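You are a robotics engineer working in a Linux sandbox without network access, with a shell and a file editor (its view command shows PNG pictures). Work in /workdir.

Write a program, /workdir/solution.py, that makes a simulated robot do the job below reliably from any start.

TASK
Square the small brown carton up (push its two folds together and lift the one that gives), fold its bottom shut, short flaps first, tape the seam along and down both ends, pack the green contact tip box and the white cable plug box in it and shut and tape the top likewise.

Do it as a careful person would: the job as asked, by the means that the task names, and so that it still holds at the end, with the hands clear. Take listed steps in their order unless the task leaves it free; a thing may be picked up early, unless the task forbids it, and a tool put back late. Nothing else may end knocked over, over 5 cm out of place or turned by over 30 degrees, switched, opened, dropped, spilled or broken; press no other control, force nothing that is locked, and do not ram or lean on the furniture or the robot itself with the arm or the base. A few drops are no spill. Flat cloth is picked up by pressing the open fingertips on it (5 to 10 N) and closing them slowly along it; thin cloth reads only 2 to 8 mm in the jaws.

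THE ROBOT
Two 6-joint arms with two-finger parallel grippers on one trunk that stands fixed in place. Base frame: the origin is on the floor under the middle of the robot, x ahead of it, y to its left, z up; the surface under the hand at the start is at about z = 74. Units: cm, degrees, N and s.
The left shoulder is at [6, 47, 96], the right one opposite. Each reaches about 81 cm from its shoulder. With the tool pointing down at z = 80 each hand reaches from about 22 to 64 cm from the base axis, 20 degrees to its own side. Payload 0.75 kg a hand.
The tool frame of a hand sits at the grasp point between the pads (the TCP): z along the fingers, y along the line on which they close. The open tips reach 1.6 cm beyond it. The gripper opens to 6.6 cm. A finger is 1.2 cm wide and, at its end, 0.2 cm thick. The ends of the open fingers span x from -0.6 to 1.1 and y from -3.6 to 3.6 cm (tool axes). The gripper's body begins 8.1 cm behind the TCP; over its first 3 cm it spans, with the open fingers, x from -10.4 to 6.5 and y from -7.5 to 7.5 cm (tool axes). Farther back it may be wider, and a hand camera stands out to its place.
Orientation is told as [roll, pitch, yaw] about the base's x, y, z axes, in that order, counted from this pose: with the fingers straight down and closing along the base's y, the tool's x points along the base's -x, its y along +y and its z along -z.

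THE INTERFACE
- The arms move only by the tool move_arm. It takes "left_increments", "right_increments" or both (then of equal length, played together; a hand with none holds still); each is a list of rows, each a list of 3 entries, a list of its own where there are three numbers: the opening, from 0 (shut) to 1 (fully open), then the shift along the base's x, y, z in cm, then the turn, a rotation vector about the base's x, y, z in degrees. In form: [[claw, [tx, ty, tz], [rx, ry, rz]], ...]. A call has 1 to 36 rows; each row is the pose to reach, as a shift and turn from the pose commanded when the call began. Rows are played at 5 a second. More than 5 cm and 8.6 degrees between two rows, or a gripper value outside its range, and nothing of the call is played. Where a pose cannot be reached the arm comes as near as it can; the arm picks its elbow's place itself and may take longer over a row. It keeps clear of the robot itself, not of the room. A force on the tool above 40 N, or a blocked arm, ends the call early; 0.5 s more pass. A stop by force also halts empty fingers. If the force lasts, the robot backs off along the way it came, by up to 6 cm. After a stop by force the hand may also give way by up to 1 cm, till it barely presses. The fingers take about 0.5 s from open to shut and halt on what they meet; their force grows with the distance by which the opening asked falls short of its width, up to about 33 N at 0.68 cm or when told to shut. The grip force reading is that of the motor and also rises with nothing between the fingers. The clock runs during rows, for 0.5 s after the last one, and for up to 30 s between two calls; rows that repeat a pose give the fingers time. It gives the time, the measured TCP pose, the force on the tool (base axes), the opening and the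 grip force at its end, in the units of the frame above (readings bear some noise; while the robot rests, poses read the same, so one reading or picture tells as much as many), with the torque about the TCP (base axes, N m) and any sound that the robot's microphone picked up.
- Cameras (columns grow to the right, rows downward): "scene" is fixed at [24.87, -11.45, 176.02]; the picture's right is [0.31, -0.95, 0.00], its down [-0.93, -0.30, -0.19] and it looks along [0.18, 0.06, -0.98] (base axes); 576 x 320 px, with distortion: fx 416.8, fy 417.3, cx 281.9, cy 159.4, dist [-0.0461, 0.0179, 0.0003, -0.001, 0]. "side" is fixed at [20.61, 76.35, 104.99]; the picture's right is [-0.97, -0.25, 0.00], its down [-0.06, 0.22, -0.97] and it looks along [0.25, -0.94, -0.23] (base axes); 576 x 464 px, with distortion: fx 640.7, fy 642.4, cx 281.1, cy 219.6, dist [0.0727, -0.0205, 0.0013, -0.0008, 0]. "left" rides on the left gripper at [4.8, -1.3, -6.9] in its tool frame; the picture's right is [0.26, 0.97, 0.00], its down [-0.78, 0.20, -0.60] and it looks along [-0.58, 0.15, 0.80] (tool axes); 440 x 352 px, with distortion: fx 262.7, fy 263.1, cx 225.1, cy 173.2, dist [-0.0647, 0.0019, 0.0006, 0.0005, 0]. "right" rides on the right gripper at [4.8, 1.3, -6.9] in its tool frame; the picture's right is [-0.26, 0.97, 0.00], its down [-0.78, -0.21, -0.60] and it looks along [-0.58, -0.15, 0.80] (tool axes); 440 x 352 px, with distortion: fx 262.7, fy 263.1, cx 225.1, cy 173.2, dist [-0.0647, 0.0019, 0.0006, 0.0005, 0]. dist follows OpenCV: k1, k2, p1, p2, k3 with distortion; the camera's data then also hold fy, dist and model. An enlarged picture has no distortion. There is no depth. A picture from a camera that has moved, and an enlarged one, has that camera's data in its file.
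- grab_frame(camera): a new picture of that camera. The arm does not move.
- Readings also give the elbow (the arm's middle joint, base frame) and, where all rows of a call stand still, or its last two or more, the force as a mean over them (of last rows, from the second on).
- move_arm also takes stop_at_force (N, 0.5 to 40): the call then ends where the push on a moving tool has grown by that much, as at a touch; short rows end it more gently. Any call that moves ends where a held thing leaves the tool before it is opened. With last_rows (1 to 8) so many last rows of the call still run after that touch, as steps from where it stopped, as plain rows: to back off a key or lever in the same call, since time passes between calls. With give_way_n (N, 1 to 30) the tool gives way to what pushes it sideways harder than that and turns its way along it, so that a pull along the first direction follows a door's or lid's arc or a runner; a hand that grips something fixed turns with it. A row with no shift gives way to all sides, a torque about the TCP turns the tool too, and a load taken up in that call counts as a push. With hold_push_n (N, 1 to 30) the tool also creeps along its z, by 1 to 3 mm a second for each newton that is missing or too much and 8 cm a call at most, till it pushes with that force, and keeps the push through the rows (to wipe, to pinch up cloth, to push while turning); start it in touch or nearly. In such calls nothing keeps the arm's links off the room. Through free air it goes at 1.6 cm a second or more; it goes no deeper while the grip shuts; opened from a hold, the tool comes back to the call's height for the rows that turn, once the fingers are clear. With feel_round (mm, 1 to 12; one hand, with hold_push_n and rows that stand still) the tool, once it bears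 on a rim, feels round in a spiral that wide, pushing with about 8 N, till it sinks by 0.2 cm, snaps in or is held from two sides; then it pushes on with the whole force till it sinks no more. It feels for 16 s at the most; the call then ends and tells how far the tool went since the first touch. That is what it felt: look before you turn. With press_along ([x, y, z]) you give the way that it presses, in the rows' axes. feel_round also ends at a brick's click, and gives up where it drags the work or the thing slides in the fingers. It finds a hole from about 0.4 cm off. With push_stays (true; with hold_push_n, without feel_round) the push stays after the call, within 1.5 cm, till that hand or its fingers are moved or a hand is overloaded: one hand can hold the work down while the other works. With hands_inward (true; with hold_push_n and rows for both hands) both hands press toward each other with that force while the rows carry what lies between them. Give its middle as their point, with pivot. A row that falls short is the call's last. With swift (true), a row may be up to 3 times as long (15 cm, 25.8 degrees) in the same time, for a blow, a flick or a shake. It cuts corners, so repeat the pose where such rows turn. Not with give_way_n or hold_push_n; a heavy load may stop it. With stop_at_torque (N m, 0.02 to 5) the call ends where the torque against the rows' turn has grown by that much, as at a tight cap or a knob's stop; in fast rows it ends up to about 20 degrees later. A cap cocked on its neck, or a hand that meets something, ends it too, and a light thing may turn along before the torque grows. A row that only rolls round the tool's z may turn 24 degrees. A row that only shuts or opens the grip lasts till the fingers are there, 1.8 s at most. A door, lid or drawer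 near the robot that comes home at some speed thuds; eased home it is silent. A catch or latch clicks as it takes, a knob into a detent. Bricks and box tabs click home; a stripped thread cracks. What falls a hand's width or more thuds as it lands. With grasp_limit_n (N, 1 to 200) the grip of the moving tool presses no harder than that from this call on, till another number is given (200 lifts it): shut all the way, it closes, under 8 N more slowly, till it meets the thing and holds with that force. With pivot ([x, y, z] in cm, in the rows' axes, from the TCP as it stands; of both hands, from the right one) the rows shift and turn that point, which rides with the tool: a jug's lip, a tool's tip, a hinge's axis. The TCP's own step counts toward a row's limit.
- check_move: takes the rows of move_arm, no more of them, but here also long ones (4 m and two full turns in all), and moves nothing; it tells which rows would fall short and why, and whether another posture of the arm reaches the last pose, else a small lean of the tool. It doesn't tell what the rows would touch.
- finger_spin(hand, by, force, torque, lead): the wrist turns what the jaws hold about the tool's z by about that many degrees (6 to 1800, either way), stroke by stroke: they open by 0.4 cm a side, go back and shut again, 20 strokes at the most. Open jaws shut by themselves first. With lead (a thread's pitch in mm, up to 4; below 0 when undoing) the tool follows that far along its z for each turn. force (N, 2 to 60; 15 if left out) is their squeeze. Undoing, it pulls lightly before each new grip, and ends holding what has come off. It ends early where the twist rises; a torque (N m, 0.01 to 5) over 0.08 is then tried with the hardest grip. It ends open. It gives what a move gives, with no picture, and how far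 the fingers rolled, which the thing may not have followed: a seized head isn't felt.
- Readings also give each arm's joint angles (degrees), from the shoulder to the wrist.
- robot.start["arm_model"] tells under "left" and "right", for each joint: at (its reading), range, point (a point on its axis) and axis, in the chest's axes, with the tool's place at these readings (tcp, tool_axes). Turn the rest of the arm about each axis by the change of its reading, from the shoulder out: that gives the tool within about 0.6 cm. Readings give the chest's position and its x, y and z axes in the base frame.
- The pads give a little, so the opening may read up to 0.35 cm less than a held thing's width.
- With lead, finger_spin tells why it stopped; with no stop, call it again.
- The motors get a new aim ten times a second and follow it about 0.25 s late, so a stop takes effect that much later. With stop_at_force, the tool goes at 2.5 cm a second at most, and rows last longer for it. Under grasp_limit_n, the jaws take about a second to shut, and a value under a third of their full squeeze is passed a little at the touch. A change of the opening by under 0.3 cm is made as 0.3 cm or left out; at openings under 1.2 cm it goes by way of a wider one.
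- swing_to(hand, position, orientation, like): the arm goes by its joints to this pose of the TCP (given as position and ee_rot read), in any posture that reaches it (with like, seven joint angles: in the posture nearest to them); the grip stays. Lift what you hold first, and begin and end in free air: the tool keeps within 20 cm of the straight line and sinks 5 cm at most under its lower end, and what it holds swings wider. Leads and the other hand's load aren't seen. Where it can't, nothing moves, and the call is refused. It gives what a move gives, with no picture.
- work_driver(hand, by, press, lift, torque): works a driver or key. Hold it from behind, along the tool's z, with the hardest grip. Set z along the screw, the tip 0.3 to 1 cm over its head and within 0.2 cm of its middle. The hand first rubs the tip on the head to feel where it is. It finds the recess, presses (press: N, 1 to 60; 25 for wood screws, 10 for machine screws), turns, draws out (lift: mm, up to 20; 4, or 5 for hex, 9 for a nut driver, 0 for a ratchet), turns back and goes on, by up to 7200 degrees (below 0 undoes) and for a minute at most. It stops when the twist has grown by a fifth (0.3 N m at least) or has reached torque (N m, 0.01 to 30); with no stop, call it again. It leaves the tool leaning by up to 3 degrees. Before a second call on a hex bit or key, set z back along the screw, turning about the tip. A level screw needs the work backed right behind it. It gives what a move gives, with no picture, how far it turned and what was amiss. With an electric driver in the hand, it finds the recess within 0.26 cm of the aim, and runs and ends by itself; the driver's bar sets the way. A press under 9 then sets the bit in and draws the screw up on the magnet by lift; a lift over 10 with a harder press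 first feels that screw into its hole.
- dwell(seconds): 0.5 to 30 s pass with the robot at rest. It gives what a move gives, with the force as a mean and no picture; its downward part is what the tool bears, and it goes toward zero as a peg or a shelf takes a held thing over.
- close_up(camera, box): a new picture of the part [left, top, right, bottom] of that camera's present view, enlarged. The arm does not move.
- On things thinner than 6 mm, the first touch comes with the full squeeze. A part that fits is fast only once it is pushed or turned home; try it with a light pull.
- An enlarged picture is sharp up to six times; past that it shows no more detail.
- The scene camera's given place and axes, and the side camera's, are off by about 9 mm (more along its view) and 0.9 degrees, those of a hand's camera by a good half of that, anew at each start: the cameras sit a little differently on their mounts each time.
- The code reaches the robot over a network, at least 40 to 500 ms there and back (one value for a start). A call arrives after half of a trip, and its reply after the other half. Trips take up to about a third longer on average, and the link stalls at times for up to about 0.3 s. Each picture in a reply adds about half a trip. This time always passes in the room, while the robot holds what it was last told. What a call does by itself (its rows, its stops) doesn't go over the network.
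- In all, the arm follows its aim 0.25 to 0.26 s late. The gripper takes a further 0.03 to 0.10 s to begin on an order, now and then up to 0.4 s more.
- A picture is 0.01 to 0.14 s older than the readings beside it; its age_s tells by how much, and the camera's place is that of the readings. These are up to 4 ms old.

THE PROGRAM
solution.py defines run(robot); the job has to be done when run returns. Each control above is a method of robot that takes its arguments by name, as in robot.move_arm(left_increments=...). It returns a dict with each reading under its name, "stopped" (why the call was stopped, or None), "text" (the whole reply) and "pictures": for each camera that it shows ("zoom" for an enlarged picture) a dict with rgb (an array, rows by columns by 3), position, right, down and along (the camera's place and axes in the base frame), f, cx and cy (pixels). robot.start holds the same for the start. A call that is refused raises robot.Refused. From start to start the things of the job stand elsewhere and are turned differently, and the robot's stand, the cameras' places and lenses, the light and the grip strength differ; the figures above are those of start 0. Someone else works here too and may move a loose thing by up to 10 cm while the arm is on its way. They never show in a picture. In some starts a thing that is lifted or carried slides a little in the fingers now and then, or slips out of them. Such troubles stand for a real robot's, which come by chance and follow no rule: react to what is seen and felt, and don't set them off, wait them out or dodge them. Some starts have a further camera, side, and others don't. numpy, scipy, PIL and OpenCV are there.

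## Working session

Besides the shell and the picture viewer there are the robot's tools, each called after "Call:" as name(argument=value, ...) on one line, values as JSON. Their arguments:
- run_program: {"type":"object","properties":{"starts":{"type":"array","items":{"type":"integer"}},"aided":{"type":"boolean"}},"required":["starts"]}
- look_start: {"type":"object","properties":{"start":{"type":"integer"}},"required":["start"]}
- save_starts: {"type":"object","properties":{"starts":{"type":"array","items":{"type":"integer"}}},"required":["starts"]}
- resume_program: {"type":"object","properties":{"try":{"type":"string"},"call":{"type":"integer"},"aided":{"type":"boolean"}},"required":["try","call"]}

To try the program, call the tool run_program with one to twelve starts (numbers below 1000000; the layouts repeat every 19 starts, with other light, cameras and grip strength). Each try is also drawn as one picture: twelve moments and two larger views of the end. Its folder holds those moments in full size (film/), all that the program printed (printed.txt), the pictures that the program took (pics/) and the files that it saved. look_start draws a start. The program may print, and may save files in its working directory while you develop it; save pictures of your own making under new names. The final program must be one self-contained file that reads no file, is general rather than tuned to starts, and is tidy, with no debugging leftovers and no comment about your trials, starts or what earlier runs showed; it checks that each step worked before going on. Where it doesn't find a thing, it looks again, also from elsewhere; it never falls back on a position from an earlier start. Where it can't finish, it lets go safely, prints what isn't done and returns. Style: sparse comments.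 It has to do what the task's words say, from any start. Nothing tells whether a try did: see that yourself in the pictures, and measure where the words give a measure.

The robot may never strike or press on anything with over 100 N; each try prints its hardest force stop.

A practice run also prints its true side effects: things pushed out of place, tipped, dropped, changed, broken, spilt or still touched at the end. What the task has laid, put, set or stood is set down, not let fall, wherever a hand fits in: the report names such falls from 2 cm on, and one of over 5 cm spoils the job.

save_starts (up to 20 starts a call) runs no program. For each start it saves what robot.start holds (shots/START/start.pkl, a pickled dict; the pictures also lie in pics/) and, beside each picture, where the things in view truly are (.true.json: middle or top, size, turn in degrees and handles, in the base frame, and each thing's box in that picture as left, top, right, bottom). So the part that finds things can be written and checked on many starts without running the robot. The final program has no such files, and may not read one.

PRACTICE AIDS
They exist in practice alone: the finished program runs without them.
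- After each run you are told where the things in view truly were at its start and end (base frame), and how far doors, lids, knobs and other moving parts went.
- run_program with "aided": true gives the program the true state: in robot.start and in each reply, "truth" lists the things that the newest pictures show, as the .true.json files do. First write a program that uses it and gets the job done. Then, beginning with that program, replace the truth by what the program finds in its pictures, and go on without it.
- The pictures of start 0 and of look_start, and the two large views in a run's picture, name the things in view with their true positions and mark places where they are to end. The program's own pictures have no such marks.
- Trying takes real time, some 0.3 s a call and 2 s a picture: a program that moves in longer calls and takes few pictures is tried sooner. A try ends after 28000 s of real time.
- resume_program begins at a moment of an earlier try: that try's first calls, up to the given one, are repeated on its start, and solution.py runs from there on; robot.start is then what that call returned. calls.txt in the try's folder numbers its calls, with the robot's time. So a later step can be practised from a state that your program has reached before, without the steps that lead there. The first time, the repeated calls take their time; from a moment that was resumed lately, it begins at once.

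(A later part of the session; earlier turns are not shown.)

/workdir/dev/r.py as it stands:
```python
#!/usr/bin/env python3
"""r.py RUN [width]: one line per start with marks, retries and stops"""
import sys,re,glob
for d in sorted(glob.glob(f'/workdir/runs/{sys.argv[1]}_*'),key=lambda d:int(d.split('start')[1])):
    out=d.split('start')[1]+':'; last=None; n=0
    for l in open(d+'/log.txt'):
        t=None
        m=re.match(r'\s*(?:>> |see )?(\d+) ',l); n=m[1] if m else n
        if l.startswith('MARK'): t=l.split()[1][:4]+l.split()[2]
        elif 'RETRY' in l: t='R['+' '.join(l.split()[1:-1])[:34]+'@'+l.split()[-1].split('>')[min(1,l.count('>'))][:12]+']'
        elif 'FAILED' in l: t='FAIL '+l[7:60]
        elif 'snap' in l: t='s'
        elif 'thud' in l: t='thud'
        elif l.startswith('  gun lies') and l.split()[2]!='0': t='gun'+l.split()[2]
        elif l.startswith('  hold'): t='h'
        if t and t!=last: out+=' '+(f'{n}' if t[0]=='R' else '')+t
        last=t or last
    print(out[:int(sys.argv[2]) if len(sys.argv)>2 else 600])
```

Call:
run_program(starts=[38,39,41,42,45,47,49,50,51,52,54,55], aided=true)

```text
start 38: the program ran to its end; ended at 1365 s after 813 calls; force stops 0; side effects: none; picture: runs/101_start38/film.png
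truly, at the start (base frame, cm): small brown carton middle [46.1, -7.1, 74.2], turned -90.0 degrees; green contact tip box middle [40.8, 17.8, 75.7], turned 77.0 degrees; small brown carton inside top [41.7, -7.1, 82.8], turned -90.0 degrees; white cable plug box middle [56.5, 21.0, 76.2], turned -20.0 degrees; small brown carton left bottom flap middle [37.1, -3.7, 74.9], turned to 0.0 degrees (shut 90.0, open 0.0); small brown carton front bottom flap middle [36.8, -7.2, 74.2], turned to 0.0 degrees (shut 90.0, open 0.0); small brown carton back bottom flap middle [36.9, -24.2, 75.2], turned to 0.0 degrees (shut 90.0, open 0.0); small brown carton left wall middle [46.1, -3.6, 74.9], turned to 2.0 degrees (shut 90.0, open 0.0); folded orange t-shirt middle [51.0, 46.6, 76.9], turned -89.0 degrees; small brown carton right bottom flap middle [37.3, -27.7, 74.5], turned to -0.0 degrees (shut 90.0, open 0.0); folded orange t-shirt middle [51.6, 45.8, 74.9], turned -91.0 degrees; small brown carton back wall middle [46.3, -24.1, 75.2], turned to 178.0 degrees (shut 90.0, open 0.0); small brown carton right wall middle [46.3, -27.6, 74.5], turned to 2.0 degrees (shut 90.0, open 0.0); small brown carton left top flap middle [55.1, -3.5, 74.9], turned to 0.0 degrees (shut 90.0, open 0.0); small brown carton front top flap middle [55.5, -7.1, 74.2], turned to 0.0 degrees (shut 90.0, open 0.0)
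truly, at the end (base frame, cm): small brown carton middle [32.6, -21.8, 79.2], turned 132.0 degrees; green contact tip box middle [41.5, -13.0, 76.5], turned 132.0 degrees; small brown carton inside top [39.0, -16.0, 74.8], turned 132.0 degrees; white cable plug box middle [36.6, -19.2, 77.0], turned -48.0 degrees; red tape gun middle [46.8, -54.1, 76.9], turned 10.0 degrees; folded orange t-shirt middle [51.0, 46.6, 76.9], turned -89.0 degrees
truly, parts that move: small brown carton left bottom flap turns from 90 (shut) to 0 (open) degrees: 0 at the start, 0 to 118.8 on the way, 89.7 at the end; small brown carton front bottom flap turns from 90 (shut) to 0 (open) degrees: 0 at the start, -0.4 to 90.3 on the way, 90 at the end; small brown carton back bottom flap turns from 90 (shut) to 0 (open) degrees: 0 at the start, -2.5 to 90.3 on the way, 90 at the end; small brown carton left wall turns from 90 (shut) to 0 (open) degrees: 2 at the start, 2 to 135 on the way, 89.3 at the end; small brown carton right bottom flap turns from 90 (shut) to 0 (open) degrees: -0 at the start, -0 to 116.3 on the way, 89.7 at the end; small brown carton back wall turns from 90 (shut) to 0 (open) degrees: 178 at the start, 45 to 178 on the way, 90.7 at the end; small brown carton right wall turns from 90 (shut) to 0 (open) degrees: 2 at the start, 2 to 135 on the way, 89.3 at the end; small brown carton left top flap turns from 90 (shut) to 0 (open) degrees: 0 at the start, 0 to 118.6 on the way, 90 at the end

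start 39: the program ran to its end; ended at 1896 s after 866 calls; force stops 0; side effects: none; picture: runs/101_start39/film.png
truly, at the start (base frame, cm): green contact tip box middle [46.7, 13.8, 75.7], turned 57.0 degrees; small brown carton inside top [44.1, -10.1, 82.8], turned -72.0 degrees; white cable plug box middle [58.4, 14.1, 76.2], turned 93.0 degrees; small brown carton left bottom flap middle [38.7, -8.2, 74.9], turned to 0.0 degrees (shut 90.0, open 0.0); small brown carton front bottom flap middle [39.4, -11.6, 74.2], turned to 0.0 degrees (shut 90.0, open 0.0); small brown carton left wall middle [47.3, -5.4, 74.9], turned to 2.0 degrees (shut 90.0, open 0.0); small brown carton back bottom flap middle [44.5, -27.8, 75.2], turned to 0.0 degrees (shut 90.0, open 0.0); folded orange t-shirt middle [61.0, 46.6, 76.9], turned -89.0 degrees; folded orange t-shirt middle [61.6, 45.8, 74.9], turned -91.0 degrees; small brown carton right bottom flap middle [46.0, -31.0, 74.5], turned to -0.0 degrees (shut 90.0, open 0.0); small brown carton back wall middle [53.5, -25.0, 75.2], turned to 178.0 degrees (shut 90.0, open 0.0)
truly, at the end (base frame, cm): small brown carton middle [40.7, -18.4, 79.2], turned 131.0 degrees; green contact tip box middle [49.8, -10.1, 76.5], turned 130.0 degrees; small brown carton inside top [47.3, -12.8, 74.8], turned 131.0 degrees; white cable plug box middle [44.7, -15.8, 77.0], turned 128.0 degrees
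truly, parts that move: small brown carton left bottom flap turns from 90 (shut) to 0 (open) degrees: 0 at the start, 0 to 119.5 on the way, 89.7 at the end; small brown carton front bottom flap turns from 90 (shut) to 0 (open) degrees: 0 at the start, -0.3 to 90.3 on the way, 90 at the end; small brown carton left wall turns from 90 (shut) to 0 (open) degrees: 2 at the start, 2 to 135 on the way, 88.9 at the end; small brown carton back bottom flap turns from 90 (shut) to 0 (open) degrees: 0 at the start, -2.5 to 90.3 on the way, 90 at the end; small brown carton right bottom flap turns from 90 (shut) to 0 (open) degrees: -0 at the start, -0 to 117.4 on the way, 89.7 at the end; small brown carton back wall turns from 90 (shut) to 0 (open) degrees: 178 at the start, 45 to 178 on the way, 91.1 at the end; small brown carton left top flap turns from 90 (shut) to 0 (open) degrees: 0 at the start, -0.1 to 118.9 on the way, 90 at the end; small brown carton front top flap turns from 90 (shut) to 0 (open) degrees: 0 at the start, -0.9 to 90.3 on the way, 90.1 at the end

start 41: the program ran to its end; ended at 1814 s after 930 calls; force stops 4, the hardest at 44 N; side effects: sp tips is still touched; picture: runs/101_start41/film.png
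truly, at the start (base frame, cm): green contact tip box middle [48.6, 15.7, 75.7], turned 107.0 degrees; small brown carton inside top [49.5, -16.7, 82.8], turned -91.0 degrees; white cable plug box middle [63.1, 6.2, 76.2], turned -92.0 degrees; small brown carton left bottom flap middle [45.0, -13.1, 74.9], turned to 0.0 degrees (shut 90.0, open 0.0); small brown carton front bottom flap middle [44.5, -16.6, 74.2], turned to 0.0 degrees (shut 90.0, open 0.0); small brown carton back bottom flap middle [44.2, -33.6, 75.2], turned to 0.0 degrees (shut 90.0, open 0.0); small brown carton left wall middle [54.0, -13.3, 74.9], turned to 2.0 degrees (shut 90.0, open 0.0); small brown carton right bottom flap middle [44.5, -37.2, 74.5], turned to -0.0 degrees (shut 90.0, open 0.0); folded orange t-shirt middle [61.0, 41.6, 76.9], turned -89.0 degrees; small brown carton back wall middle [53.6, -33.8, 75.2], turned to 178.0 degrees (shut 90.0, open 0.0); folded orange t-shirt middle [61.6, 40.8, 74.9], turned -91.0 degrees; small brown carton right wall middle [53.5, -37.4, 74.5], turned to 2.0 degrees (shut 90.0, open 0.0); small brown carton left top flap middle [63.0, -13.5, 74.9], turned to 0.0 degrees (shut 90.0, open 0.0)
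truly, at the end (base frame, cm): small brown carton middle [40.6, 4.4, 79.2], turned 87.0 degrees; green contact tip box middle [48.8, 6.4, 96.5], turned 91.0 degrees; small brown carton inside top [49.3, 4.0, 74.8], turned 87.0 degrees; white cable plug box middle [61.0, 18.2, 76.2], turned -64.0 degrees; small brown carton back top flap middle [57.0, 4.0, 88.6], turned to 12.4 degrees (shut 90.0, open 0.0); small brown carton front top flap middle [40.5, 4.4, 88.6], turned to -1.3 degrees (shut 90.0, open 0.0); small brown carton right top flap middle [49.8, 16.2, 88.3], turned to 1.4 degrees (shut 90.0, open 0.0); small brown carton left top flap middle [48.7, -8.0, 88.3], turned to 0.6 degrees (shut 90.0, open 0.0); small brown carton back wall middle [58.0, 3.9, 79.4], turned to 91.4 degrees (shut 90.0, open 0.0); small brown carton right wall middle [49.9, 16.3, 79.3], turned to 88.6 degrees (shut 90.0, open 0.0); small brown carton left wall middle [48.8, -8.0, 79.3], turned to 88.6 degrees (shut 90.0, open 0.0); small brown carton right bottom flap middle [49.8, 12.0, 74.6], turned to 89.7 degrees (shut 90.0, open 0.0); small brown carton front bottom flap middle [45.0, 4.2, 74.2], turned to 89.9 degrees (shut 90.0, open 0.0); small brown carton back bottom flap middle [53.7, 4.2, 74.2], turned to 89.6 degrees (shut 90.0, open 0.0); small brown carton left bottom flap middle [48.9, -3.7, 74.6], turned to 89.7 degrees (shut 90.0, open 0.0); folded orange t-shirt middle [61.1, 41.7, 76.9], turned -89.0 degrees
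truly, parts that move: small brown carton left bottom flap turns from 90 (shut) to 0 (open) degrees: 0 at the start, 0 to 118.7 on the way, 89.7 at the end; small brown carton front bottom flap turns from 90 (shut) to 0 (open) degrees: 0 at the start, -0.6 to 90.3 on the way, 89.9 at the end; small brown carton back bottom flap turns from 90 (shut) to 0 (open) degrees: 0 at the start, -2.5 to 90.3 on the way, 89.6 at the end; small brown carton left wall turns from 90 (shut) to 0 (open) degrees: 2 at the start, 2 to 135 on the way, 88.6 at the end; small brown carton right bottom flap turns from 90 (shut) to 0 (open) degrees: -0 at the start, -0 to 119.2 on the way, 89.7 at the end; small brown carton back wall turns from 90 (shut) to 0 (open) degrees: 178 at the start, 45 to 178 on the way, 91.4 at the end; small brown carton right wall turns from 90 (shut) to 0 (open) degrees: 2 at the start, 2 to 135 on the way, 88.6 at the end; small brown carton left top flap turns from 90 (shut) to 0 (open) degrees: 0 at the start, 0 to 1.3 on the way, 0.6 at the end

start 42: the program ran to its end; ended at 1130 s after 698 calls; force stops 0; side effects: none; picture: runs/101_start42/film.png
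truly, at the start (base frame, cm): small brown carton middle [42.5, -26.7, 74.2], turned -103.0 degrees; green contact tip box middle [38.2, 9.6, 75.7], turned 139.0 degrees; small brown carton inside top [38.2, -25.8, 82.8], turned -103.0 degrees; white cable plug box middle [54.9, 1.2, 76.2], turned -30.0 degrees; small brown carton back bottom flap middle [29.7, -41.3, 75.2], turned to 0.0 degrees (shut 90.0, open 0.0); small brown carton back wall middle [38.8, -43.3, 75.2], turned to 178.0 degrees (shut 90.0, open 0.0); small brown carton right bottom flap middle [29.3, -44.8, 74.5], turned to -0.0 degrees (shut 90.0, open 0.0); small brown carton right wall middle [38.1, -46.8, 74.5], turned to 2.0 degrees (shut 90.0, open 0.0); small brown carton front bottom flap middle [33.4, -24.7, 74.2], turned to 0.0 degrees (shut 90.0, open 0.0); small brown carton back top flap middle [48.0, -45.4, 75.2], turned to 0.0 degrees (shut 90.0, open 0.0); small brown carton left bottom flap middle [34.5, -21.4, 74.9], turned to 0.0 degrees (shut 90.0, open 0.0); small brown carton left wall middle [43.3, -23.3, 74.9], turned to 2.0 degrees (shut 90.0, open 0.0); small brown carton right top flap middle [46.8, -48.7, 74.5], turned to -0.0 degrees (shut 90.0, open 0.0); small brown carton front top flap middle [51.7, -28.8, 74.2], turned to 0.0 degrees (shut 90.0, open 0.0); small brown carton left top flap middle [52.1, -25.3, 74.9], turned to 0.0 degrees (shut 90.0, open 0.0); red tape gun middle [53.5, -68.7, 76.9], turned -1.0 degrees
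truly, at the end (base frame, cm): small brown carton middle [33.3, -21.6, 79.2], turned 133.0 degrees; green contact tip box middle [43.0, -13.0, 76.5], turned 132.0 degrees; small brown carton inside top [39.7, -15.8, 74.8], turned 133.0 degrees; white cable plug box middle [37.0, -18.1, 77.0], turned -47.0 degrees
truly, parts that move: small brown carton back bottom flap turns from 90 (shut) to 0 (open) degrees: 0 at the start, -2.5 to 90.3 on the way, 90 at the end; small brown carton back wall turns from 90 (shut) to 0 (open) degrees: 178 at the start, 45 to 178 on the way, 91 at the end; small brown carton right bottom flap turns from 90 (shut) to 0 (open) degrees: -0 at the start, -0.8 to 114.1 on the way, 89.7 at the end; small brown carton right wall turns from 90 (shut) to 0 (open) degrees: 2 at the start, 2 to 135 on the way, 89 at the end; small brown carton front bottom flap turns from 90 (shut) to 0 (open) degrees: 0 at the start, 0 to 90.3 on the way, 90 at the end; small brown carton back top flap turns from 90 (shut) to 0 (open) degrees: 0 at the start, -1.5 to 90.3 on the way, 90.3 at the end; small brown carton left bottom flap turns from 90 (shut) to 0 (open) degrees: 0 at the start, 0 to 115.2 on the way, 89.7 at the end; small brown carton left wall turns from 90 (shut) to 0 (open) degrees: 2 at the start, 2 to 135 on the way, 89 at the end

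start 45: the program ran to its end; ended at 1452 s after 832 calls; force stops 0; side effects: none; picture: runs/101_start45/film.png
truly, at the start (base frame, cm): small brown carton middle [42.6, -12.7, 74.2], turned -75.0 degrees; green contact tip box middle [42.8, 25.3, 75.7], turned 3.0 degrees; small brown carton inside top [38.3, -13.9, 82.8], turned -75.0 degrees; white cable plug box middle [55.4, 13.8, 76.2], turned 111.0 degrees; small brown carton left bottom flap middle [33.0, -11.7, 74.9], turned to 0.0 degrees (shut 90.0, open 0.0); small brown carton front bottom flap middle [33.5, -15.1, 74.2], turned to 0.0 degrees (shut 90.0, open 0.0); small brown carton left wall middle [41.7, -9.3, 74.9], turned to 2.0 degrees (shut 90.0, open 0.0); small brown carton left top flap middle [50.4, -7.0, 74.9], turned to 0.0 degrees (shut 90.0, open 0.0); small brown carton back bottom flap middle [37.9, -31.6, 75.2], turned to 0.0 degrees (shut 90.0, open 0.0); small brown carton front top flap middle [51.7, -10.3, 74.2], turned to 0.0 degrees (shut 90.0, open 0.0); small brown carton back wall middle [47.0, -29.2, 75.2], turned to 178.0 degrees (shut 90.0, open 0.0); small brown carton right bottom flap middle [39.2, -34.9, 74.5], turned to -0.0 degrees (shut 90.0, open 0.0); small brown carton right wall middle [47.9, -32.6, 74.5], turned to 2.0 degrees (shut 90.0, open 0.0); small brown carton back top flap middle [56.0, -26.7, 75.2], turned to 0.0 degrees (shut 90.0, open 0.0)
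truly, at the end (base frame, cm): small brown carton middle [33.3, -21.4, 79.2], turned 133.0 degrees; green contact tip box middle [42.5, -12.4, 76.5], turned -46.0 degrees; small brown carton inside top [39.7, -15.5, 74.8], turned 133.0 degrees; white cable plug box middle [37.3, -18.3, 77.0], turned 132.0 degrees; folded orange t-shirt middle [51.0, 51.6, 76.9], turned -89.0 degrees; folded orange t-shirt middle [51.6, 50.8, 74.9], turned -91.0 degrees
truly, parts that move: small brown carton left bottom flap turns from 90 (shut) to 0 (open) degrees: 0 at the start, 0 to 118.6 on the way, 89.7 at the end; small brown carton front bottom flap turns from 90 (shut) to 0 (open) degrees: 0 at the start, 0 to 90.3 on the way, 90 at the end; small brown carton left wall turns from 90 (shut) to 0 (open) degrees: 2 at the start, 2 to 135 on the way, 88.9 at the end; small brown carton left top flap turns from 90 (shut) to 0 (open) degrees: 0 at the start, -0.1 to 119.4 on the way, 90 at the end; small brown carton back bottom flap turns from 90 (shut) to 0 (open) degrees: 0 at the start, -2.6 to 90.3 on the way, 90 at the end; small brown carton front top flap turns from 90 (shut) to 0 (open) degrees: 0 at the start, -1.2 to 90.3 on the way, 89.9 at the end; small brown carton back wall turns from 90 (shut) to 0 (open) degrees: 178 at the start, 45 to 178 on the way, 91.1 at the end; small brown carton right bottom flap turns from 90 (shut) to 0 (open) degrees: -0 at the start, -0.2 to 114.1 on the way, 89.7 at the end

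start 47: the program ran to its end; ended at 1158 s after 702 calls; force stops 0; side effects: none; picture: runs/101_start47/film.png
truly, at the start (base frame, cm): small brown carton middle [47.8, -13.4, 74.2], turned -79.0 degrees; green contact tip box middle [40.5, 10.5, 75.7], turned 66.0 degrees; small brown carton inside top [43.4, -14.3, 82.8], turned -79.0 degrees; white cable plug box middle [58.4, 18.2, 76.2], turned 133.0 degrees; small brown carton left bottom flap middle [38.2, -11.7, 74.9], turned to 0.0 degrees (shut 90.0, open 0.0); small brown carton front bottom flap middle [38.6, -15.3, 74.2], turned to 0.0 degrees (shut 90.0, open 0.0); small brown carton left wall middle [47.1, -9.9, 74.9], turned to 2.0 degrees (shut 90.0, open 0.0); small brown carton back bottom flap middle [41.9, -31.9, 75.2], turned to 0.0 degrees (shut 90.0, open 0.0); small brown carton back wall middle [51.1, -30.0, 75.2], turned to 178.0 degrees (shut 90.0, open 0.0); small brown carton left top flap middle [55.9, -8.2, 74.9], turned to 0.0 degrees (shut 90.0, open 0.0); small brown carton front top flap middle [57.0, -11.5, 74.2], turned to 0.0 degrees (shut 90.0, open 0.0); small brown carton back top flap middle [60.3, -28.2, 75.2], turned to 0.0 degrees (shut 90.0, open 0.0)
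truly, at the end (base frame, cm): small brown carton middle [36.4, -20.3, 79.2], turned 132.0 degrees; green contact tip box middle [45.8, -11.7, 76.5], turned 132.0 degrees; small brown carton inside top [42.9, -14.5, 74.8], turned 132.0 degrees; white cable plug box middle [40.1, -17.0, 77.0], turned 133.0 degrees
truly, parts that move: small brown carton left bottom flap turns from 90 (shut) to 0 (open) degrees: 0 at the start, 0 to 120.6 on the way, 89.7 at the end; small brown carton front bottom flap turns from 90 (shut) to 0 (open) degrees: 0 at the start, -0.8 to 90.3 on the way, 90 at the end; small brown carton left wall turns from 90 (shut) to 0 (open) degrees: 2 at the start, 2 to 135 on the way, 88.6 at the end; small brown carton back bottom flap turns from 90 (shut) to 0 (open) degrees: 0 at the start, -2.6 to 90.3 on the way, 90 at the end; small brown carton back wall turns from 90 (shut) to 0 (open) degrees: 178 at the start, 45 to 178 on the way, 91.4 at the end; small brown carton left top flap turns from 90 (shut) to 0 (open) degrees: 0 at the start, 0 to 118.9 on the way, 90 at the end; small brown carton front top flap turns from 90 (shut) to 0 (open) degrees: 0 at the start, -1.5 to 90.3 on the way, 90 at the end; small brown carton back top flap turns from 90 (shut) to 0 (open) degrees: 0 at the start, -1.3 to 90.3 on the way, 90.3 at the end

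start 49: the program ran to its end; ended at 1412 s after 752 calls; force stops 1, the hardest at 40 N; side effects: sp carton back top is still touched; picture: runs/101_start49/film.png
truly, at the start (base frame, cm): small brown carton middle [36.2, -7.4, 74.2], turned -84.0 degrees; green contact tip box middle [37.4, 21.5, 75.7], turned 102.0 degrees; small brown carton inside top [31.7, -7.8, 82.8], turned -84.0 degrees; white cable plug box middle [49.2, 14.2, 76.2], turned -141.0 degrees; small brown carton back wall middle [37.9, -24.3, 75.2], turned to 178.0 degrees (shut 90.0, open 0.0); small brown carton back bottom flap middle [28.5, -25.2, 75.2], turned to 0.0 degrees (shut 90.0, open 0.0); small brown carton front bottom flap middle [26.8, -8.3, 74.2], turned to 0.0 degrees (shut 90.0, open 0.0); small brown carton left wall middle [35.8, -3.9, 74.9], turned to 2.0 degrees (shut 90.0, open 0.0); small brown carton left bottom flap middle [26.9, -4.8, 74.9], turned to 0.0 degrees (shut 90.0, open 0.0); small brown carton right wall middle [38.2, -27.8, 74.5], turned to 2.0 degrees (shut 90.0, open 0.0); small brown carton right bottom flap middle [29.3, -28.7, 74.5], turned to -0.0 degrees (shut 90.0, open 0.0); small brown carton back top flap middle [47.2, -23.4, 75.2], turned to 0.0 degrees (shut 90.0, open 0.0); small brown carton front top flap middle [45.5, -6.5, 74.2], turned to 0.0 degrees (shut 90.0, open 0.0); small brown carton left top flap middle [44.8, -3.0, 74.9], turned to 0.0 degrees (shut 90.0, open 0.0); small brown carton right top flap middle [47.2, -26.9, 74.5], turned to -0.0 degrees (shut 90.0, open 0.0); folded orange t-shirt middle [46.0, 46.6, 76.9], turned -89.0 degrees
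truly, at the end (base frame, cm): small brown carton middle [30.6, -18.4, 79.2], turned 112.0 degrees; green contact tip box middle [42.0, -13.6, 76.4], turned 116.0 degrees; small brown carton inside top [38.7, -15.1, 74.8], turned 112.0 degrees; white cable plug box middle [35.4, -17.1, 77.0], turned 112.0 degrees; small brown carton left top flap middle [41.5, -22.2, 83.9], turned to 90.0 degrees (shut 90.0, open 0.0); small brown carton back top flap middle [42.6, -13.1, 84.3], turned to 90.3 degrees (shut 90.0, open 0.0); small brown carton left wall middle [43.3, -26.2, 79.2], turned to 88.7 degrees (shut 90.0, open 0.0); small brown carton front top flap middle [33.0, -17.5, 87.8], turned to 35.2 degrees (shut 90.0, open 0.0); small brown carton right top flap middle [35.7, -7.6, 83.9], turned to 90.0 degrees (shut 90.0, open 0.0); small brown carton back wall middle [46.6, -11.4, 79.2], turned to 91.3 degrees (shut 90.0, open 0.0); small brown carton left bottom flap middle [41.5, -22.2, 74.5], turned to 89.7 degrees (shut 90.0, open 0.0); small brown carton back bottom flap middle [42.6, -13.1, 74.2], turned to 90.0 degrees (shut 90.0, open 0.0); small brown carton right wall middle [34.0, -3.7, 79.2], turned to 88.7 degrees (shut 90.0, open 0.0); small brown carton front bottom flap middle [34.6, -16.8, 74.2], turned to 90.0 degrees (shut 90.0, open 0.0); small brown carton right bottom flap middle [35.7, -7.6, 74.5], turned to 89.7 degrees (shut 90.0, open 0.0); carton leaflet middle [71.0, -21.0, 87.3], turned -90.0 degrees
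truly, parts that move: small brown carton back wall turns from 90 (shut) to 0 (open) degrees: 178 at the start, 45 to 178 on the way, 91.3 at the end; small brown carton back bottom flap turns from 90 (shut) to 0 (open) degrees: 0 at the start, -2.5 to 90.3 on the way, 90 at the end; small brown carton front bottom flap turns from 90 (shut) to 0 (open) degrees: 0 at the start, -1.2 to 90.3 on the way, 90 at the end; small brown carton left wall turns from 90 (shut) to 0 (open) degrees: 2 at the start, 2 to 135 on the way, 88.7 at the end; small brown carton left bottom flap turns from 90 (shut) to 0 (open) degrees: 0 at the start, 0 to 119.5 on the way, 89.7 at the end; small brown carton right wall turns from 90 (shut) to 0 (open) degrees: 2 at the start, 2 to 135 on the way, 88.7 at the end; small brown carton right bottom flap turns from 90 (shut) to 0 (open) degrees: -0 at the start, -0 to 115.5 on the way, 89.7 at the end; small brown carton back top flap turns from 90 (shut) to 0 (open) degrees: 0 at the start, -1.1 to 90.3 on the way, 90.3 at the end

start 50: the program ran to its end; ended at 1187 s after 702 calls; force stops 0; side effects: none; picture: runs/101_start50/film.png
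truly, at the start (base frame, cm): small brown carton middle [39.8, -21.4, 74.2], turned -73.0 degrees; green contact tip box middle [36.1, 9.2, 75.7], turned 115.0 degrees; small brown carton inside top [35.6, -22.7, 82.8], turned -73.0 degrees; white cable plug box middle [51.3, 10.4, 76.2], turned -111.0 degrees; small brown carton back bottom flap middle [35.7, -40.4, 75.2], turned to 0.0 degrees (shut 90.0, open 0.0); small brown carton front bottom flap middle [30.8, -24.1, 74.2], turned to 0.0 degrees (shut 90.0, open 0.0); small brown carton back wall middle [44.7, -37.7, 75.2], turned to 178.0 degrees (shut 90.0, open 0.0); small brown carton left bottom flap middle [30.2, -20.6, 74.9], turned to 0.0 degrees (shut 90.0, open 0.0); small brown carton right bottom flap middle [37.1, -43.6, 74.5], turned to -0.0 degrees (shut 90.0, open 0.0); small brown carton left wall middle [38.8, -18.0, 74.9], turned to 2.0 degrees (shut 90.0, open 0.0); small brown carton right wall middle [45.7, -41.1, 74.5], turned to 2.0 degrees (shut 90.0, open 0.0); small brown carton left top flap middle [47.4, -15.5, 74.9], turned to 0.0 degrees (shut 90.0, open 0.0); small brown carton back top flap middle [53.7, -35.0, 75.2], turned to 0.0 degrees (shut 90.0, open 0.0); small brown carton front top flap middle [48.8, -18.7, 74.2], turned to 0.0 degrees (shut 90.0, open 0.0); small brown carton right top flap middle [54.3, -38.5, 74.5], turned to -0.0 degrees (shut 90.0, open 0.0); folded orange t-shirt middle [51.0, 36.6, 76.9], turned -89.0 degrees
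truly, at the end (base frame, cm): small brown carton middle [32.4, -22.0, 79.2], turned 131.0 degrees; green contact tip box middle [41.1, -13.3, 76.5], turned 131.0 degrees; small brown carton inside top [38.9, -16.3, 74.8], turned 131.0 degrees; white cable plug box middle [36.3, -18.8, 77.0], turned -49.0 degrees; red tape gun middle [44.6, -67.5, 76.9], turned -23.0 degrees
truly, parts that move: small brown carton back bottom flap turns from 90 (shut) to 0 (open) degrees: 0 at the start, -2.7 to 90.3 on the way, 90 at the end; small brown carton front bottom flap turns from 90 (shut) to 0 (open) degrees: 0 at the start, -0.2 to 90.3 on the way, 90 at the end; small brown carton back wall turns from 90 (shut) to 0 (open) degrees: 178 at the start, 45 to 178 on the way, 91 at the end; small brown carton left bottom flap turns from 90 (shut) to 0 (open) degrees: 0 at the start, 0 to 119 on the way, 89.7 at the end; small brown carton right bottom flap turns from 90 (shut) to 0 (open) degrees: -0 at the start, -0 to 115.6 on the way, 89.7 at the end; small brown carton left wall turns from 90 (shut) to 0 (open) degrees: 2 at the start, 2 to 135 on the way, 89 at the end; small brown carton right wall turns from 90 (shut) to 0 (open) degrees: 2 at the start, 2 to 135 on the way, 89 at the end; small brown carton left top flap turns from 90 (shut) to 0 (open) degrees: 0 at the start, 0 to 118.2 on the way, 90 at the end

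start 51: the program ran to its end; ended at 1294 s after 704 calls; force stops 0; side effects: none; picture: runs/101_start51/film.png
truly, at the start (base frame, cm): small brown carton middle [49.5, -30.1, 74.2], turned -82.0 degrees; green contact tip box middle [37.1, -3.1, 75.7], turned -113.0 degrees; small brown carton inside top [45.1, -30.7, 82.8], turned -82.0 degrees; white cable plug box middle [55.0, 2.5, 76.2], turned -81.0 degrees; small brown carton left bottom flap middle [40.1, -27.9, 74.9], turned to 0.0 degrees (shut 90.0, open 0.0); small brown carton front bottom flap middle [40.2, -31.4, 74.2], turned to 0.0 degrees (shut 90.0, open 0.0); small brown carton left wall middle [49.0, -26.6, 74.9], turned to 2.0 degrees (shut 90.0, open 0.0); small brown carton back bottom flap middle [42.6, -48.2, 75.2], turned to 0.0 degrees (shut 90.0, open 0.0); small brown carton back wall middle [51.9, -46.9, 75.2], turned to 178.0 degrees (shut 90.0, open 0.0); small brown carton right bottom flap middle [43.5, -51.6, 74.5], turned to -0.0 degrees (shut 90.0, open 0.0); small brown carton left top flap middle [57.9, -25.3, 74.9], turned to 0.0 degrees (shut 90.0, open 0.0); small brown carton front top flap middle [58.8, -28.7, 74.2], turned to 0.0 degrees (shut 90.0, open 0.0); small brown carton right wall middle [52.4, -50.4, 74.5], turned to 2.0 degrees (shut 90.0, open 0.0); small brown carton back top flap middle [61.2, -45.6, 75.2], turned to 0.0 degrees (shut 90.0, open 0.0); folded orange t-shirt middle [51.0, 31.6, 76.9], turned -89.0 degrees; folded orange t-shirt middle [51.6, 30.8, 74.9], turned -91.0 degrees
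truly, at the end (base frame, cm): small brown carton middle [32.9, -22.0, 79.2], turned 131.0 degrees; green contact tip box middle [42.0, -13.3, 76.5], turned -48.0 degrees; small brown carton inside top [39.4, -16.3, 74.8], turned 131.0 degrees; white cable plug box middle [36.6, -18.7, 77.0], turned -51.0 degrees
truly, parts that move: small brown carton left bottom flap turns from 90 (shut) to 0 (open) degrees: 0 at the start, 0 to 118.3 on the way, 89.7 at the end; small brown carton front bottom flap turns from 90 (shut) to 0 (open) degrees: 0 at the start, 0 to 90.3 on the way, 90 at the end; small brown carton left wall turns from 90 (shut) to 0 (open) degrees: 2 at the start, 2 to 135 on the way, 88.6 at the end; small brown carton back bottom flap turns from 90 (shut) to 0 (open) degrees: 0 at the start, -3.8 to 90.3 on the way, 90 at the end; small brown carton back wall turns from 90 (shut) to 0 (open) degrees: 178 at the start, 45 to 178 on the way, 91.3 at the end; small brown carton right bottom flap turns from 90 (shut) to 0 (open) degrees: -0 at the start, -0.4 to 113.9 on the way, 89.7 at the end; small brown carton left top flap turns from 90 (shut) to 0 (open) degrees: 0 at the start, 0 to 119.1 on the way, 90 at the end; small brown carton front top flap turns from 90 (shut) to 0 (open) degrees: 0 at the start, -1 to 90.3 on the way, 90.2 at the end

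start 52: the program ran to its end; ended at 1307 s after 712 calls; force stops 0; side effects: none; picture: runs/101_start52/film.png
truly, at the start (base frame, cm): small brown carton middle [49.6, -18.5, 74.2], turned -81.0 degrees; green contact tip box middle [44.0, 16.5, 75.7], turned -127.0 degrees; small brown carton inside top [45.2, -19.3, 82.8], turned -81.0 degrees; white cable plug box middle [58.8, 11.4, 76.2], turned 82.0 degrees; small brown carton back bottom flap middle [43.0, -36.8, 75.2], turned to 0.0 degrees (shut 90.0, open 0.0); small brown carton back wall middle [52.3, -35.3, 75.2], turned to 178.0 degrees (shut 90.0, open 0.0); small brown carton right bottom flap middle [44.0, -40.2, 74.5], turned to -0.0 degrees (shut 90.0, open 0.0); small brown carton front bottom flap middle [40.3, -20.0, 74.2], turned to 0.0 degrees (shut 90.0, open 0.0); small brown carton left bottom flap middle [40.1, -16.5, 74.9], turned to 0.0 degrees (shut 90.0, open 0.0); small brown carton left wall middle [49.0, -15.1, 74.9], turned to 2.0 degrees (shut 90.0, open 0.0); small brown carton back top flap middle [61.5, -33.8, 75.2], turned to 0.0 degrees (shut 90.0, open 0.0); small brown carton front top flap middle [58.8, -17.0, 74.2], turned to 0.0 degrees (shut 90.0, open 0.0); small brown carton left top flap middle [57.9, -13.6, 74.9], turned to 0.0 degrees (shut 90.0, open 0.0); red tape gun middle [51.3, -61.6, 76.9], turned 18.0 degrees; carton leaflet middle [81.6, -25.8, 87.3], turned -75.0 degrees
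truly, at the end (base frame, cm): small brown carton middle [36.4, -20.5, 79.2], turned 132.0 degrees; green contact tip box middle [45.7, -12.0, 76.5], turned 137.0 degrees; small brown carton inside top [42.8, -14.7, 74.8], turned 132.0 degrees; white cable plug box middle [40.3, -17.7, 77.0], turned 132.0 degrees
truly, parts that move: small brown carton back bottom flap turns from 90 (shut) to 0 (open) degrees: 0 at the start, -2.6 to 90.3 on the way, 90 at the end; small brown carton back wall turns from 90 (shut) to 0 (open) degrees: 178 at the start, 45 to 178 on the way, 91.3 at the end; small brown carton right bottom flap turns from 90 (shut) to 0 (open) degrees: -0 at the start, -0.3 to 117.2 on the way, 89.7 at the end; small brown carton front bottom flap turns from 90 (shut) to 0 (open) degrees: 0 at the start, -0.8 to 90.3 on the way, 90 at the end; small brown carton left bottom flap turns from 90 (shut) to 0 (open) degrees: 0 at the start, 0 to 118.1 on the way, 89.7 at the end; small brown carton left wall turns from 90 (shut) to 0 (open) degrees: 2 at the start, 2 to 135 on the way, 88.7 at the end; small brown carton back top flap turns from 90 (shut) to 0 (open) degrees: 0 at the start, -1.4 to 90.3 on the way, 90.3 at the end; small brown carton front top flap turns from 90 (shut) to 0 (open) degrees: 0 at the start, -2.3 to 90.3 on the way, 90.1 at the end

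start 54: the program ran to its end; ended at 1389 s after 707 calls; force stops 0; side effects: none; picture: runs/101_start54/film.png
truly, at the start (base frame, cm): small brown carton middle [33.8, -22.6, 74.2], turned -85.0 degrees; green contact tip box middle [30.8, 4.5, 75.7], turned -165.0 degrees; small brown carton inside top [29.3, -23.0, 82.8], turned -85.0 degrees; white cable plug box middle [47.7, 4.1, 76.2], turned -125.0 degrees; small brown carton back wall middle [35.2, -39.5, 75.2], turned to 178.0 degrees (shut 90.0, open 0.0); small brown carton back top flap middle [44.5, -38.8, 75.2], turned to 0.0 degrees (shut 90.0, open 0.0); small brown carton right wall middle [35.4, -43.1, 74.5], turned to 2.0 degrees (shut 90.0, open 0.0); small brown carton back bottom flap middle [25.8, -40.3, 75.2], turned to 0.0 degrees (shut 90.0, open 0.0); small brown carton right top flap middle [44.4, -42.3, 74.5], turned to -0.0 degrees (shut 90.0, open 0.0); small brown carton right bottom flap middle [26.5, -43.8, 74.5], turned to -0.0 degrees (shut 90.0, open 0.0); small brown carton front top flap middle [43.1, -21.8, 74.2], turned to 0.0 degrees (shut 90.0, open 0.0); small brown carton left wall middle [33.5, -19.1, 74.9], turned to 2.0 degrees (shut 90.0, open 0.0); small brown carton front bottom flap middle [24.4, -23.4, 74.2], turned to 0.0 degrees (shut 90.0, open 0.0); small brown carton left top flap middle [42.4, -18.4, 74.9], turned to 0.0 degrees (shut 90.0, open 0.0); small brown carton left bottom flap middle [24.5, -19.8, 74.9], turned to 0.0 degrees (shut 90.0, open 0.0); red tape gun middle [41.1, -66.6, 76.9], turned -6.0 degrees
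truly, at the end (base frame, cm): small brown carton middle [32.6, -21.8, 79.2], turned 131.0 degrees; green contact tip box middle [41.5, -13.4, 76.5], turned 136.0 degrees; small brown carton inside top [39.1, -16.1, 74.8], turned 131.0 degrees; white cable plug box middle [36.2, -19.0, 77.0], turned -50.0 degrees; red tape gun middle [41.1, -66.5, 76.9], turned -7.0 degrees; folded orange t-shirt middle [46.0, 36.6, 76.9], turned -89.0 degrees
truly, parts that move: small brown carton back wall turns from 90 (shut) to 0 (open) degrees: 178 at the start, 45 to 178 on the way, 90.8 at the end; small brown carton back top flap turns from 90 (shut) to 0 (open) degrees: 0 at the start, -1.4 to 90.3 on the way, 90.3 at the end; small brown carton right wall turns from 90 (shut) to 0 (open) degrees: 2 at the start, 2 to 135 on the way, 89.2 at the end; small brown carton back bottom flap turns from 90 (shut) to 0 (open) degrees: 0 at the start, -2.6 to 90.3 on the way, 90 at the end; small brown carton right top flap turns from 90 (shut) to 0 (open) degrees: -0 at the start, -0 to 118.3 on the way, 90 at the end; small brown carton right bottom flap turns from 90 (shut) to 0 (open) degrees: -0 at the start, -0 to 112.4 on the way, 89.7 at the end; small brown carton front top flap turns from 90 (shut) to 0 (open) degrees: 0 at the start, -2.1 to 90.3 on the way, 90.1 at the end; small brown carton left wall turns from 90 (shut) to 0 (open) degrees: 2 at the start, 2 to 135 on the way, 89.2 at the end

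start 55: the program ran to its end; ended at 1266 s after 727 calls; force stops 0; side effects: none; picture: runs/101_start55/film.png
truly, at the start (base frame, cm): small brown carton middle [50.1, -22.5, 74.2], turned -84.0 degrees; green contact tip box middle [42.6, 16.6, 75.7], turned -147.0 degrees; small brown carton inside top [45.7, -23.0, 82.8], turned -84.0 degrees; white cable plug box middle [57.3, 8.2, 76.2], turned 55.0 degrees; small brown carton left bottom flap middle [40.8, -20.0, 74.9], turned to 0.0 degrees (shut 90.0, open 0.0); small brown carton front bottom flap middle [40.8, -23.5, 74.2], turned to 0.0 degrees (shut 90.0, open 0.0); small brown carton left wall middle [49.8, -19.0, 74.9], turned to 2.0 degrees (shut 90.0, open 0.0); small brown carton back bottom flap middle [42.6, -40.4, 75.2], turned to 0.0 degrees (shut 90.0, open 0.0); small brown carton left top flap middle [58.7, -18.1, 74.9], turned to 0.0 degrees (shut 90.0, open 0.0); small brown carton right bottom flap middle [43.3, -43.9, 74.5], turned to -0.0 degrees (shut 90.0, open 0.0); small brown carton back wall middle [51.9, -39.4, 75.2], turned to 178.0 degrees (shut 90.0, open 0.0); small brown carton front top flap middle [59.5, -21.6, 74.2], turned to 0.0 degrees (shut 90.0, open 0.0); small brown carton right wall middle [52.3, -42.9, 74.5], turned to 2.0 degrees (shut 90.0, open 0.0); small brown carton back top flap middle [61.2, -38.5, 75.2], turned to 0.0 degrees (shut 90.0, open 0.0)
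truly, at the end (base frame, cm): small brown carton middle [36.5, -20.5, 79.2], turned 132.0 degrees; green contact tip box middle [45.4, -12.3, 76.5], turned 138.0 degrees; small brown carton inside top [42.9, -14.7, 74.8], turned 132.0 degrees; white cable plug box middle [39.8, -17.1, 77.0], turned -48.0 degrees
truly, parts that move: small brown carton left bottom flap turns from 90 (shut) to 0 (open) degrees: 0 at the start, 0 to 119.9 on the way, 89.7 at the end; small brown carton front bottom flap turns from 90 (shut) to 0 (open) degrees: 0 at the start, -0.9 to 90.3 on the way, 90 at the end; small brown carton left wall turns from 90 (shut) to 0 (open) degrees: 2 at the start, 2 to 135 on the way, 89 at the end; small brown carton back bottom flap turns from 90 (shut) to 0 (open) degrees: 0 at the start, -2.6 to 90.3 on the way, 90 at the end; small brown carton left top flap turns from 90 (shut) to 0 (open) degrees: 0 at the start, 0 to 116.7 on the way, 90 at the end; small brown carton right bottom flap turns from 90 (shut) to 0 (open) degrees: -0 at the start, -0.6 to 118 on the way, 89.7 at the end; small brown carton back wall turns from 90 (shut) to 0 (open) degrees: 178 at the start, 45 to 178 on the way, 91 at the end; small brown carton front top flap turns from 90 (shut) to 0 (open) degrees: 0 at the start, -2.1 to 90.3 on the way, 90.1 at the end
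```

```bash
cd /workdir; python3 dev/r.py 101; python3 dev/p.py 101; ls; ls src dev; wc -l src/*.py
```

```text
38: surv48 clea68 squa151 stan175 shut284 h s tape386 turn434 pack488 shut587 h s h s tape813
39: surv47 clea74 squa154 stan176 shut289 h s tape388 turn437 pack490 shut592 h 613R[the arm was stopped: stopped in ro@lay_tape] s h 649R[the arm was stopped: stopped in ro@lay_tape] h 682R[the arm was stopped: stopped in ro@lay_tape] s h 716R[the arm was stopped: stopped in ro@lay_tape] h 752R[the arm was stopped: stopped in ro@lay_tape] s h s tape866
41: surv47 clea116 136R[the arm was stopped: stopped in ro@square_up] squa288 stan317 shut428 h 449R[the arm was stopped: stopped in ro@lay_tape] 453R[the arm was stopped: stopped in ro@put_gun_back] h 488R[the arm was stopped: stopped in ro@lay_tape] h 533R[the roller has left the seam@lay_tape] 535R[the arm was stopped: stopped in ro@put_gun_back] h 568R[the arm was stopped: stopped in ro@lay_tape] 570R[the arm was stopped: stopped in ro@put_gun_back] h s tape682 turn731 752R[the arm was stopped: stopped in ro@pack] 786R[the green contact tip box does not@pack] FAIL the green contact tip box
42: surv46 clea72 squa152 stan174 shut291 h s tape398 turn447 pack501 shut600 h s tape698
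45: surv48 clea90 squa179 stan210 shut328 h s tape432 turn481 pack535 shut633 h s 709R[the roller has left the seam@lay_tape] h s tape832
47: surv48 clea63 squa158 stan180 shut294 h s tape397 turn446 pack501 shut604 h s tape702
49: surv49 clea64 squa144 stan166 shut279 h s tape389 turn438 pack499 560R[the arm was stopped: stopped in ro@shut_flaps] 595R[the fingers missed the flap@shut_flaps] FAIL the fingers missed the flap @ attempt>shut_flaps>crea
50: surv46 clea74 squa156 stan178 shut289 h s tape394 turn443 pack497 shut600 h s tape702
51: surv47 clea75 squa155 stan177 shut291 h s tape400 turn448 pack502 shut602 h s tape704
52: surv47 clea83 squa168 stan197 shut314 h s tape408 turn457 pack509 shut619 h s tape712
54: surv47 clea88 squa167 stan187 shut298 h s tape407 turn456 pack510 shut607 h s tape707
55: surv47 clea89 squa170 stan198 shut319 h s tape418 turn467 pack521 shut622 h s tape727
38 B 304 h11/10     
38 B 307 h11/10 y-0.1 dz-0.3 R|R|R   top -0.5 +0.1 +0.1 RRRRRRRRRRRR   d11 y+0.4 dz-0.7 R|R|.R
38 T 608 h11/11     
38 T 610 h11/11 y-0.2 dz-0.7 RRS|RS|...   top -0.2 -1.2 -2.3 RR.RRR.RRR.R......   d1 y-3.0 dz-0.4 ...|...|.S.
38 T 741 h10/10     
38 T 744 h10/10 y-0.1 dz-0.7 R|R|...   top -0.3 -1.0 -0.3 RRRRRRRRRRR   d8 y-0.0 dz-0.7 R|R|R
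39 B 311 h13/14     
39 B 314 h13/14 y-0.1 dz-0.1 R|R|R   top -0.3 +0.3 +0.4 RRRRRRRRRRR   d13 y+0.6 dz-0.5 R|R|R
39 T 785 h11/12     
39 T 788 h11/11 y-0.2 dz-0.6 R|.R|.R   top -0.5 +0.1 -0.0 RRRRRRRRRRR   d9 y+0.2 dz-1.3 R|R|R
41 B 524 h2/2     
41 B 527 h2/2 y+0.1 dz+0.7 ...    
41 B 603 h6/6     
41 B 605 h6/6 y-0.1 dz+0.1 .R|R|R   top -0.6 +0.5 +0.8 RRRRRRRRRRR   d6 y+1.0 dz-0.2 R|R|R
42 B 311 h3/4     
42 B 313 h3/4 y+0.1 dz-0.2 R|R|R   top -0.2 -0.0 +0.3 R.R..R..RRRRRRRR   d3 y+0.2 dz+0.0 R|R|R
42 T 620 h6/8     
42 T 622 h6/8 y-0.1 dz+0.2 R|R|R   top -0.2 +0.7 +0.6 RRRRRRRRRRR   d7 y+1.0 dz-0.4 R|R|R
45 B 349 h13/13     
45 B 351 h13/13 y+0.0 dz-0.2 R|R|...   top -0.5 +0.1 +0.5 RRRRRRRRRRR   d12 y+0.6 dz-1.1 R|R|R
45 T 653 h12/12     
45 T 655 h12/12 y-0.4 dz-0.6 R|R|...   top -0.2 -1.6 -7.9 RR...R........S.   
45 T 763 h13/13     
45 T 765 h13/13 y-0.2 dz-0.4 R|R|...   top -0.2 -0.4 +0.1 RRRRRRRRRRR   d14 y+0.9 dz-1.3 R|R|R
47 B 316 h2/2     
47 B 319 h2/2 y+0.3 dz+0.0 R|R|R   top +0.4 +0.8 +0.6 R...RRRRRRRRR   d2 y+0.7 dz+0.1 R|R|R
47 T 624 h8/8     
47 T 627 h8/8 y-0.2 dz-0.1 R|R|R   top -0.2 +0.4 +0.7 RRRRRRRRRRR   d7 y+0.4 dz-0.6 R|R|R
49 B 301 h-0/1     
49 B 304 h-0/1 y+0.2 dz-0.8 R|R|R   top +0.4 +0.7 +0.3 R...RRRRRRRRR   d-1 y+0.8 dz-0.4 R|.R|.R
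50 B 310 h9/11     
50 B 313 h9/11 y-0.1 dz-0.1 R|R|R   top -0.2 +0.5 +0.2 RRRRRRRRRRR   d9 y+0.3 dz-0.5 R|R|...
50 T 622 h9/11     
50 T 624 h9/11 y+0.2 dz+0.0 R|R|R   top -0.5 +0.0 +0.0 RRRRRRRRRRR   d9 y+0.2 dz+0.0 R|.R|R
51 B 311 h-1/1     
51 B 314 h-1/1 y+0.2 dz-0.1 R|R|R   top -0.2 -0.3 +0.1 R..R..RRRRRRRRR   d-1 y+0.6 dz-0.1 R|R|.R
51 T 622 h-1/0     
51 T 625 h-1/0 y+0.0 dz-0.6 R|.R|R   top -0.2 -0.2 +0.4 RRRRRRRRRRR   d-1 y+0.4 dz-0.8 R|R|R
52 B 333 h3/4     
52 B 335 h3/4 y+0.3 dz-0.5 R|R|R   top +0.2 +0.0 +0.5 RRRRRRRRRRR   d3 y+0.5 dz-0.5 R|.R|R
52 T 637 h11/12     
52 T 640 h11/12 y-0.1 dz-0.6 R|R|R   top -0.6 -0.4 +0.1 RRRRRRRRRRR   d10 y-0.1 dz-0.6 R|R|R
54 B 318 h4/4     
54 B 320 h4/5 y-0.1 dz+0.0 R|R|R   top +0.2 +0.1 +0.1 R.....R.RRRRRRRR   d3 y+0.4 dz-0.3 R|R|R
54 T 627 h4/5     
54 T 630 h4/5 y+0.2 dz-0.5 R|R|R   top +0.2 +0.3 +0.5 RRRRRRRRRRRR   d5 y+0.2 dz-0.8 R|R|R
55 B 339 h13/15     
55 B 342 h13/15 y+0.2 dz-0.4 R|.R|.R   top -0.1 -0.1 -0.2 RRRRRRRRRRR   d14 y-0.3 dz-0.7 R|R|R
55 T 644 h14/15     
55 T 647 h14/15 y-0.1 dz-1.0 RRS|RS|...   top -0.2 -0.2 -0.3 R...RRRRRRRRR   d14 y-0.3 dz-1.3 R|R|R
__pycache__
dev
m1.png
m2.png
pics
runs
shots
solution.py
src
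start0
dev:
b.py
build.sh
cal.py
d.py
dq.py
ed.py
env.py
extra_drop.py
final.py
g.sh
k.py
l.sh
last.sh
lay.py
lib0.py
lib1.py
loc.py
mk.sh
mock.py
mockall.sh
mont.py
off.py
order.py
p.py
pic.py
pics.py
r.py
reg.py
s.sh
st.py
steps.sh
vfall.py
vgun.py
vloc.py
vroom.py
w.py

src:
a_geom.py
b_arm.py
c_eye.py
d_job.py
dev_head.py
e_flaps.py
f_tape.py
g_pack.py
h_run.py
   113 src/a_geom.py
   328 src/b_arm.py
   417 src/c_eye.py
   507 src/d_job.py
   176 src/dev_head.py
   270 src/e_flaps.py
   334 src/f_tape.py
   110 src/g_pack.py
    18 src/h_run.py
  2273 total
```

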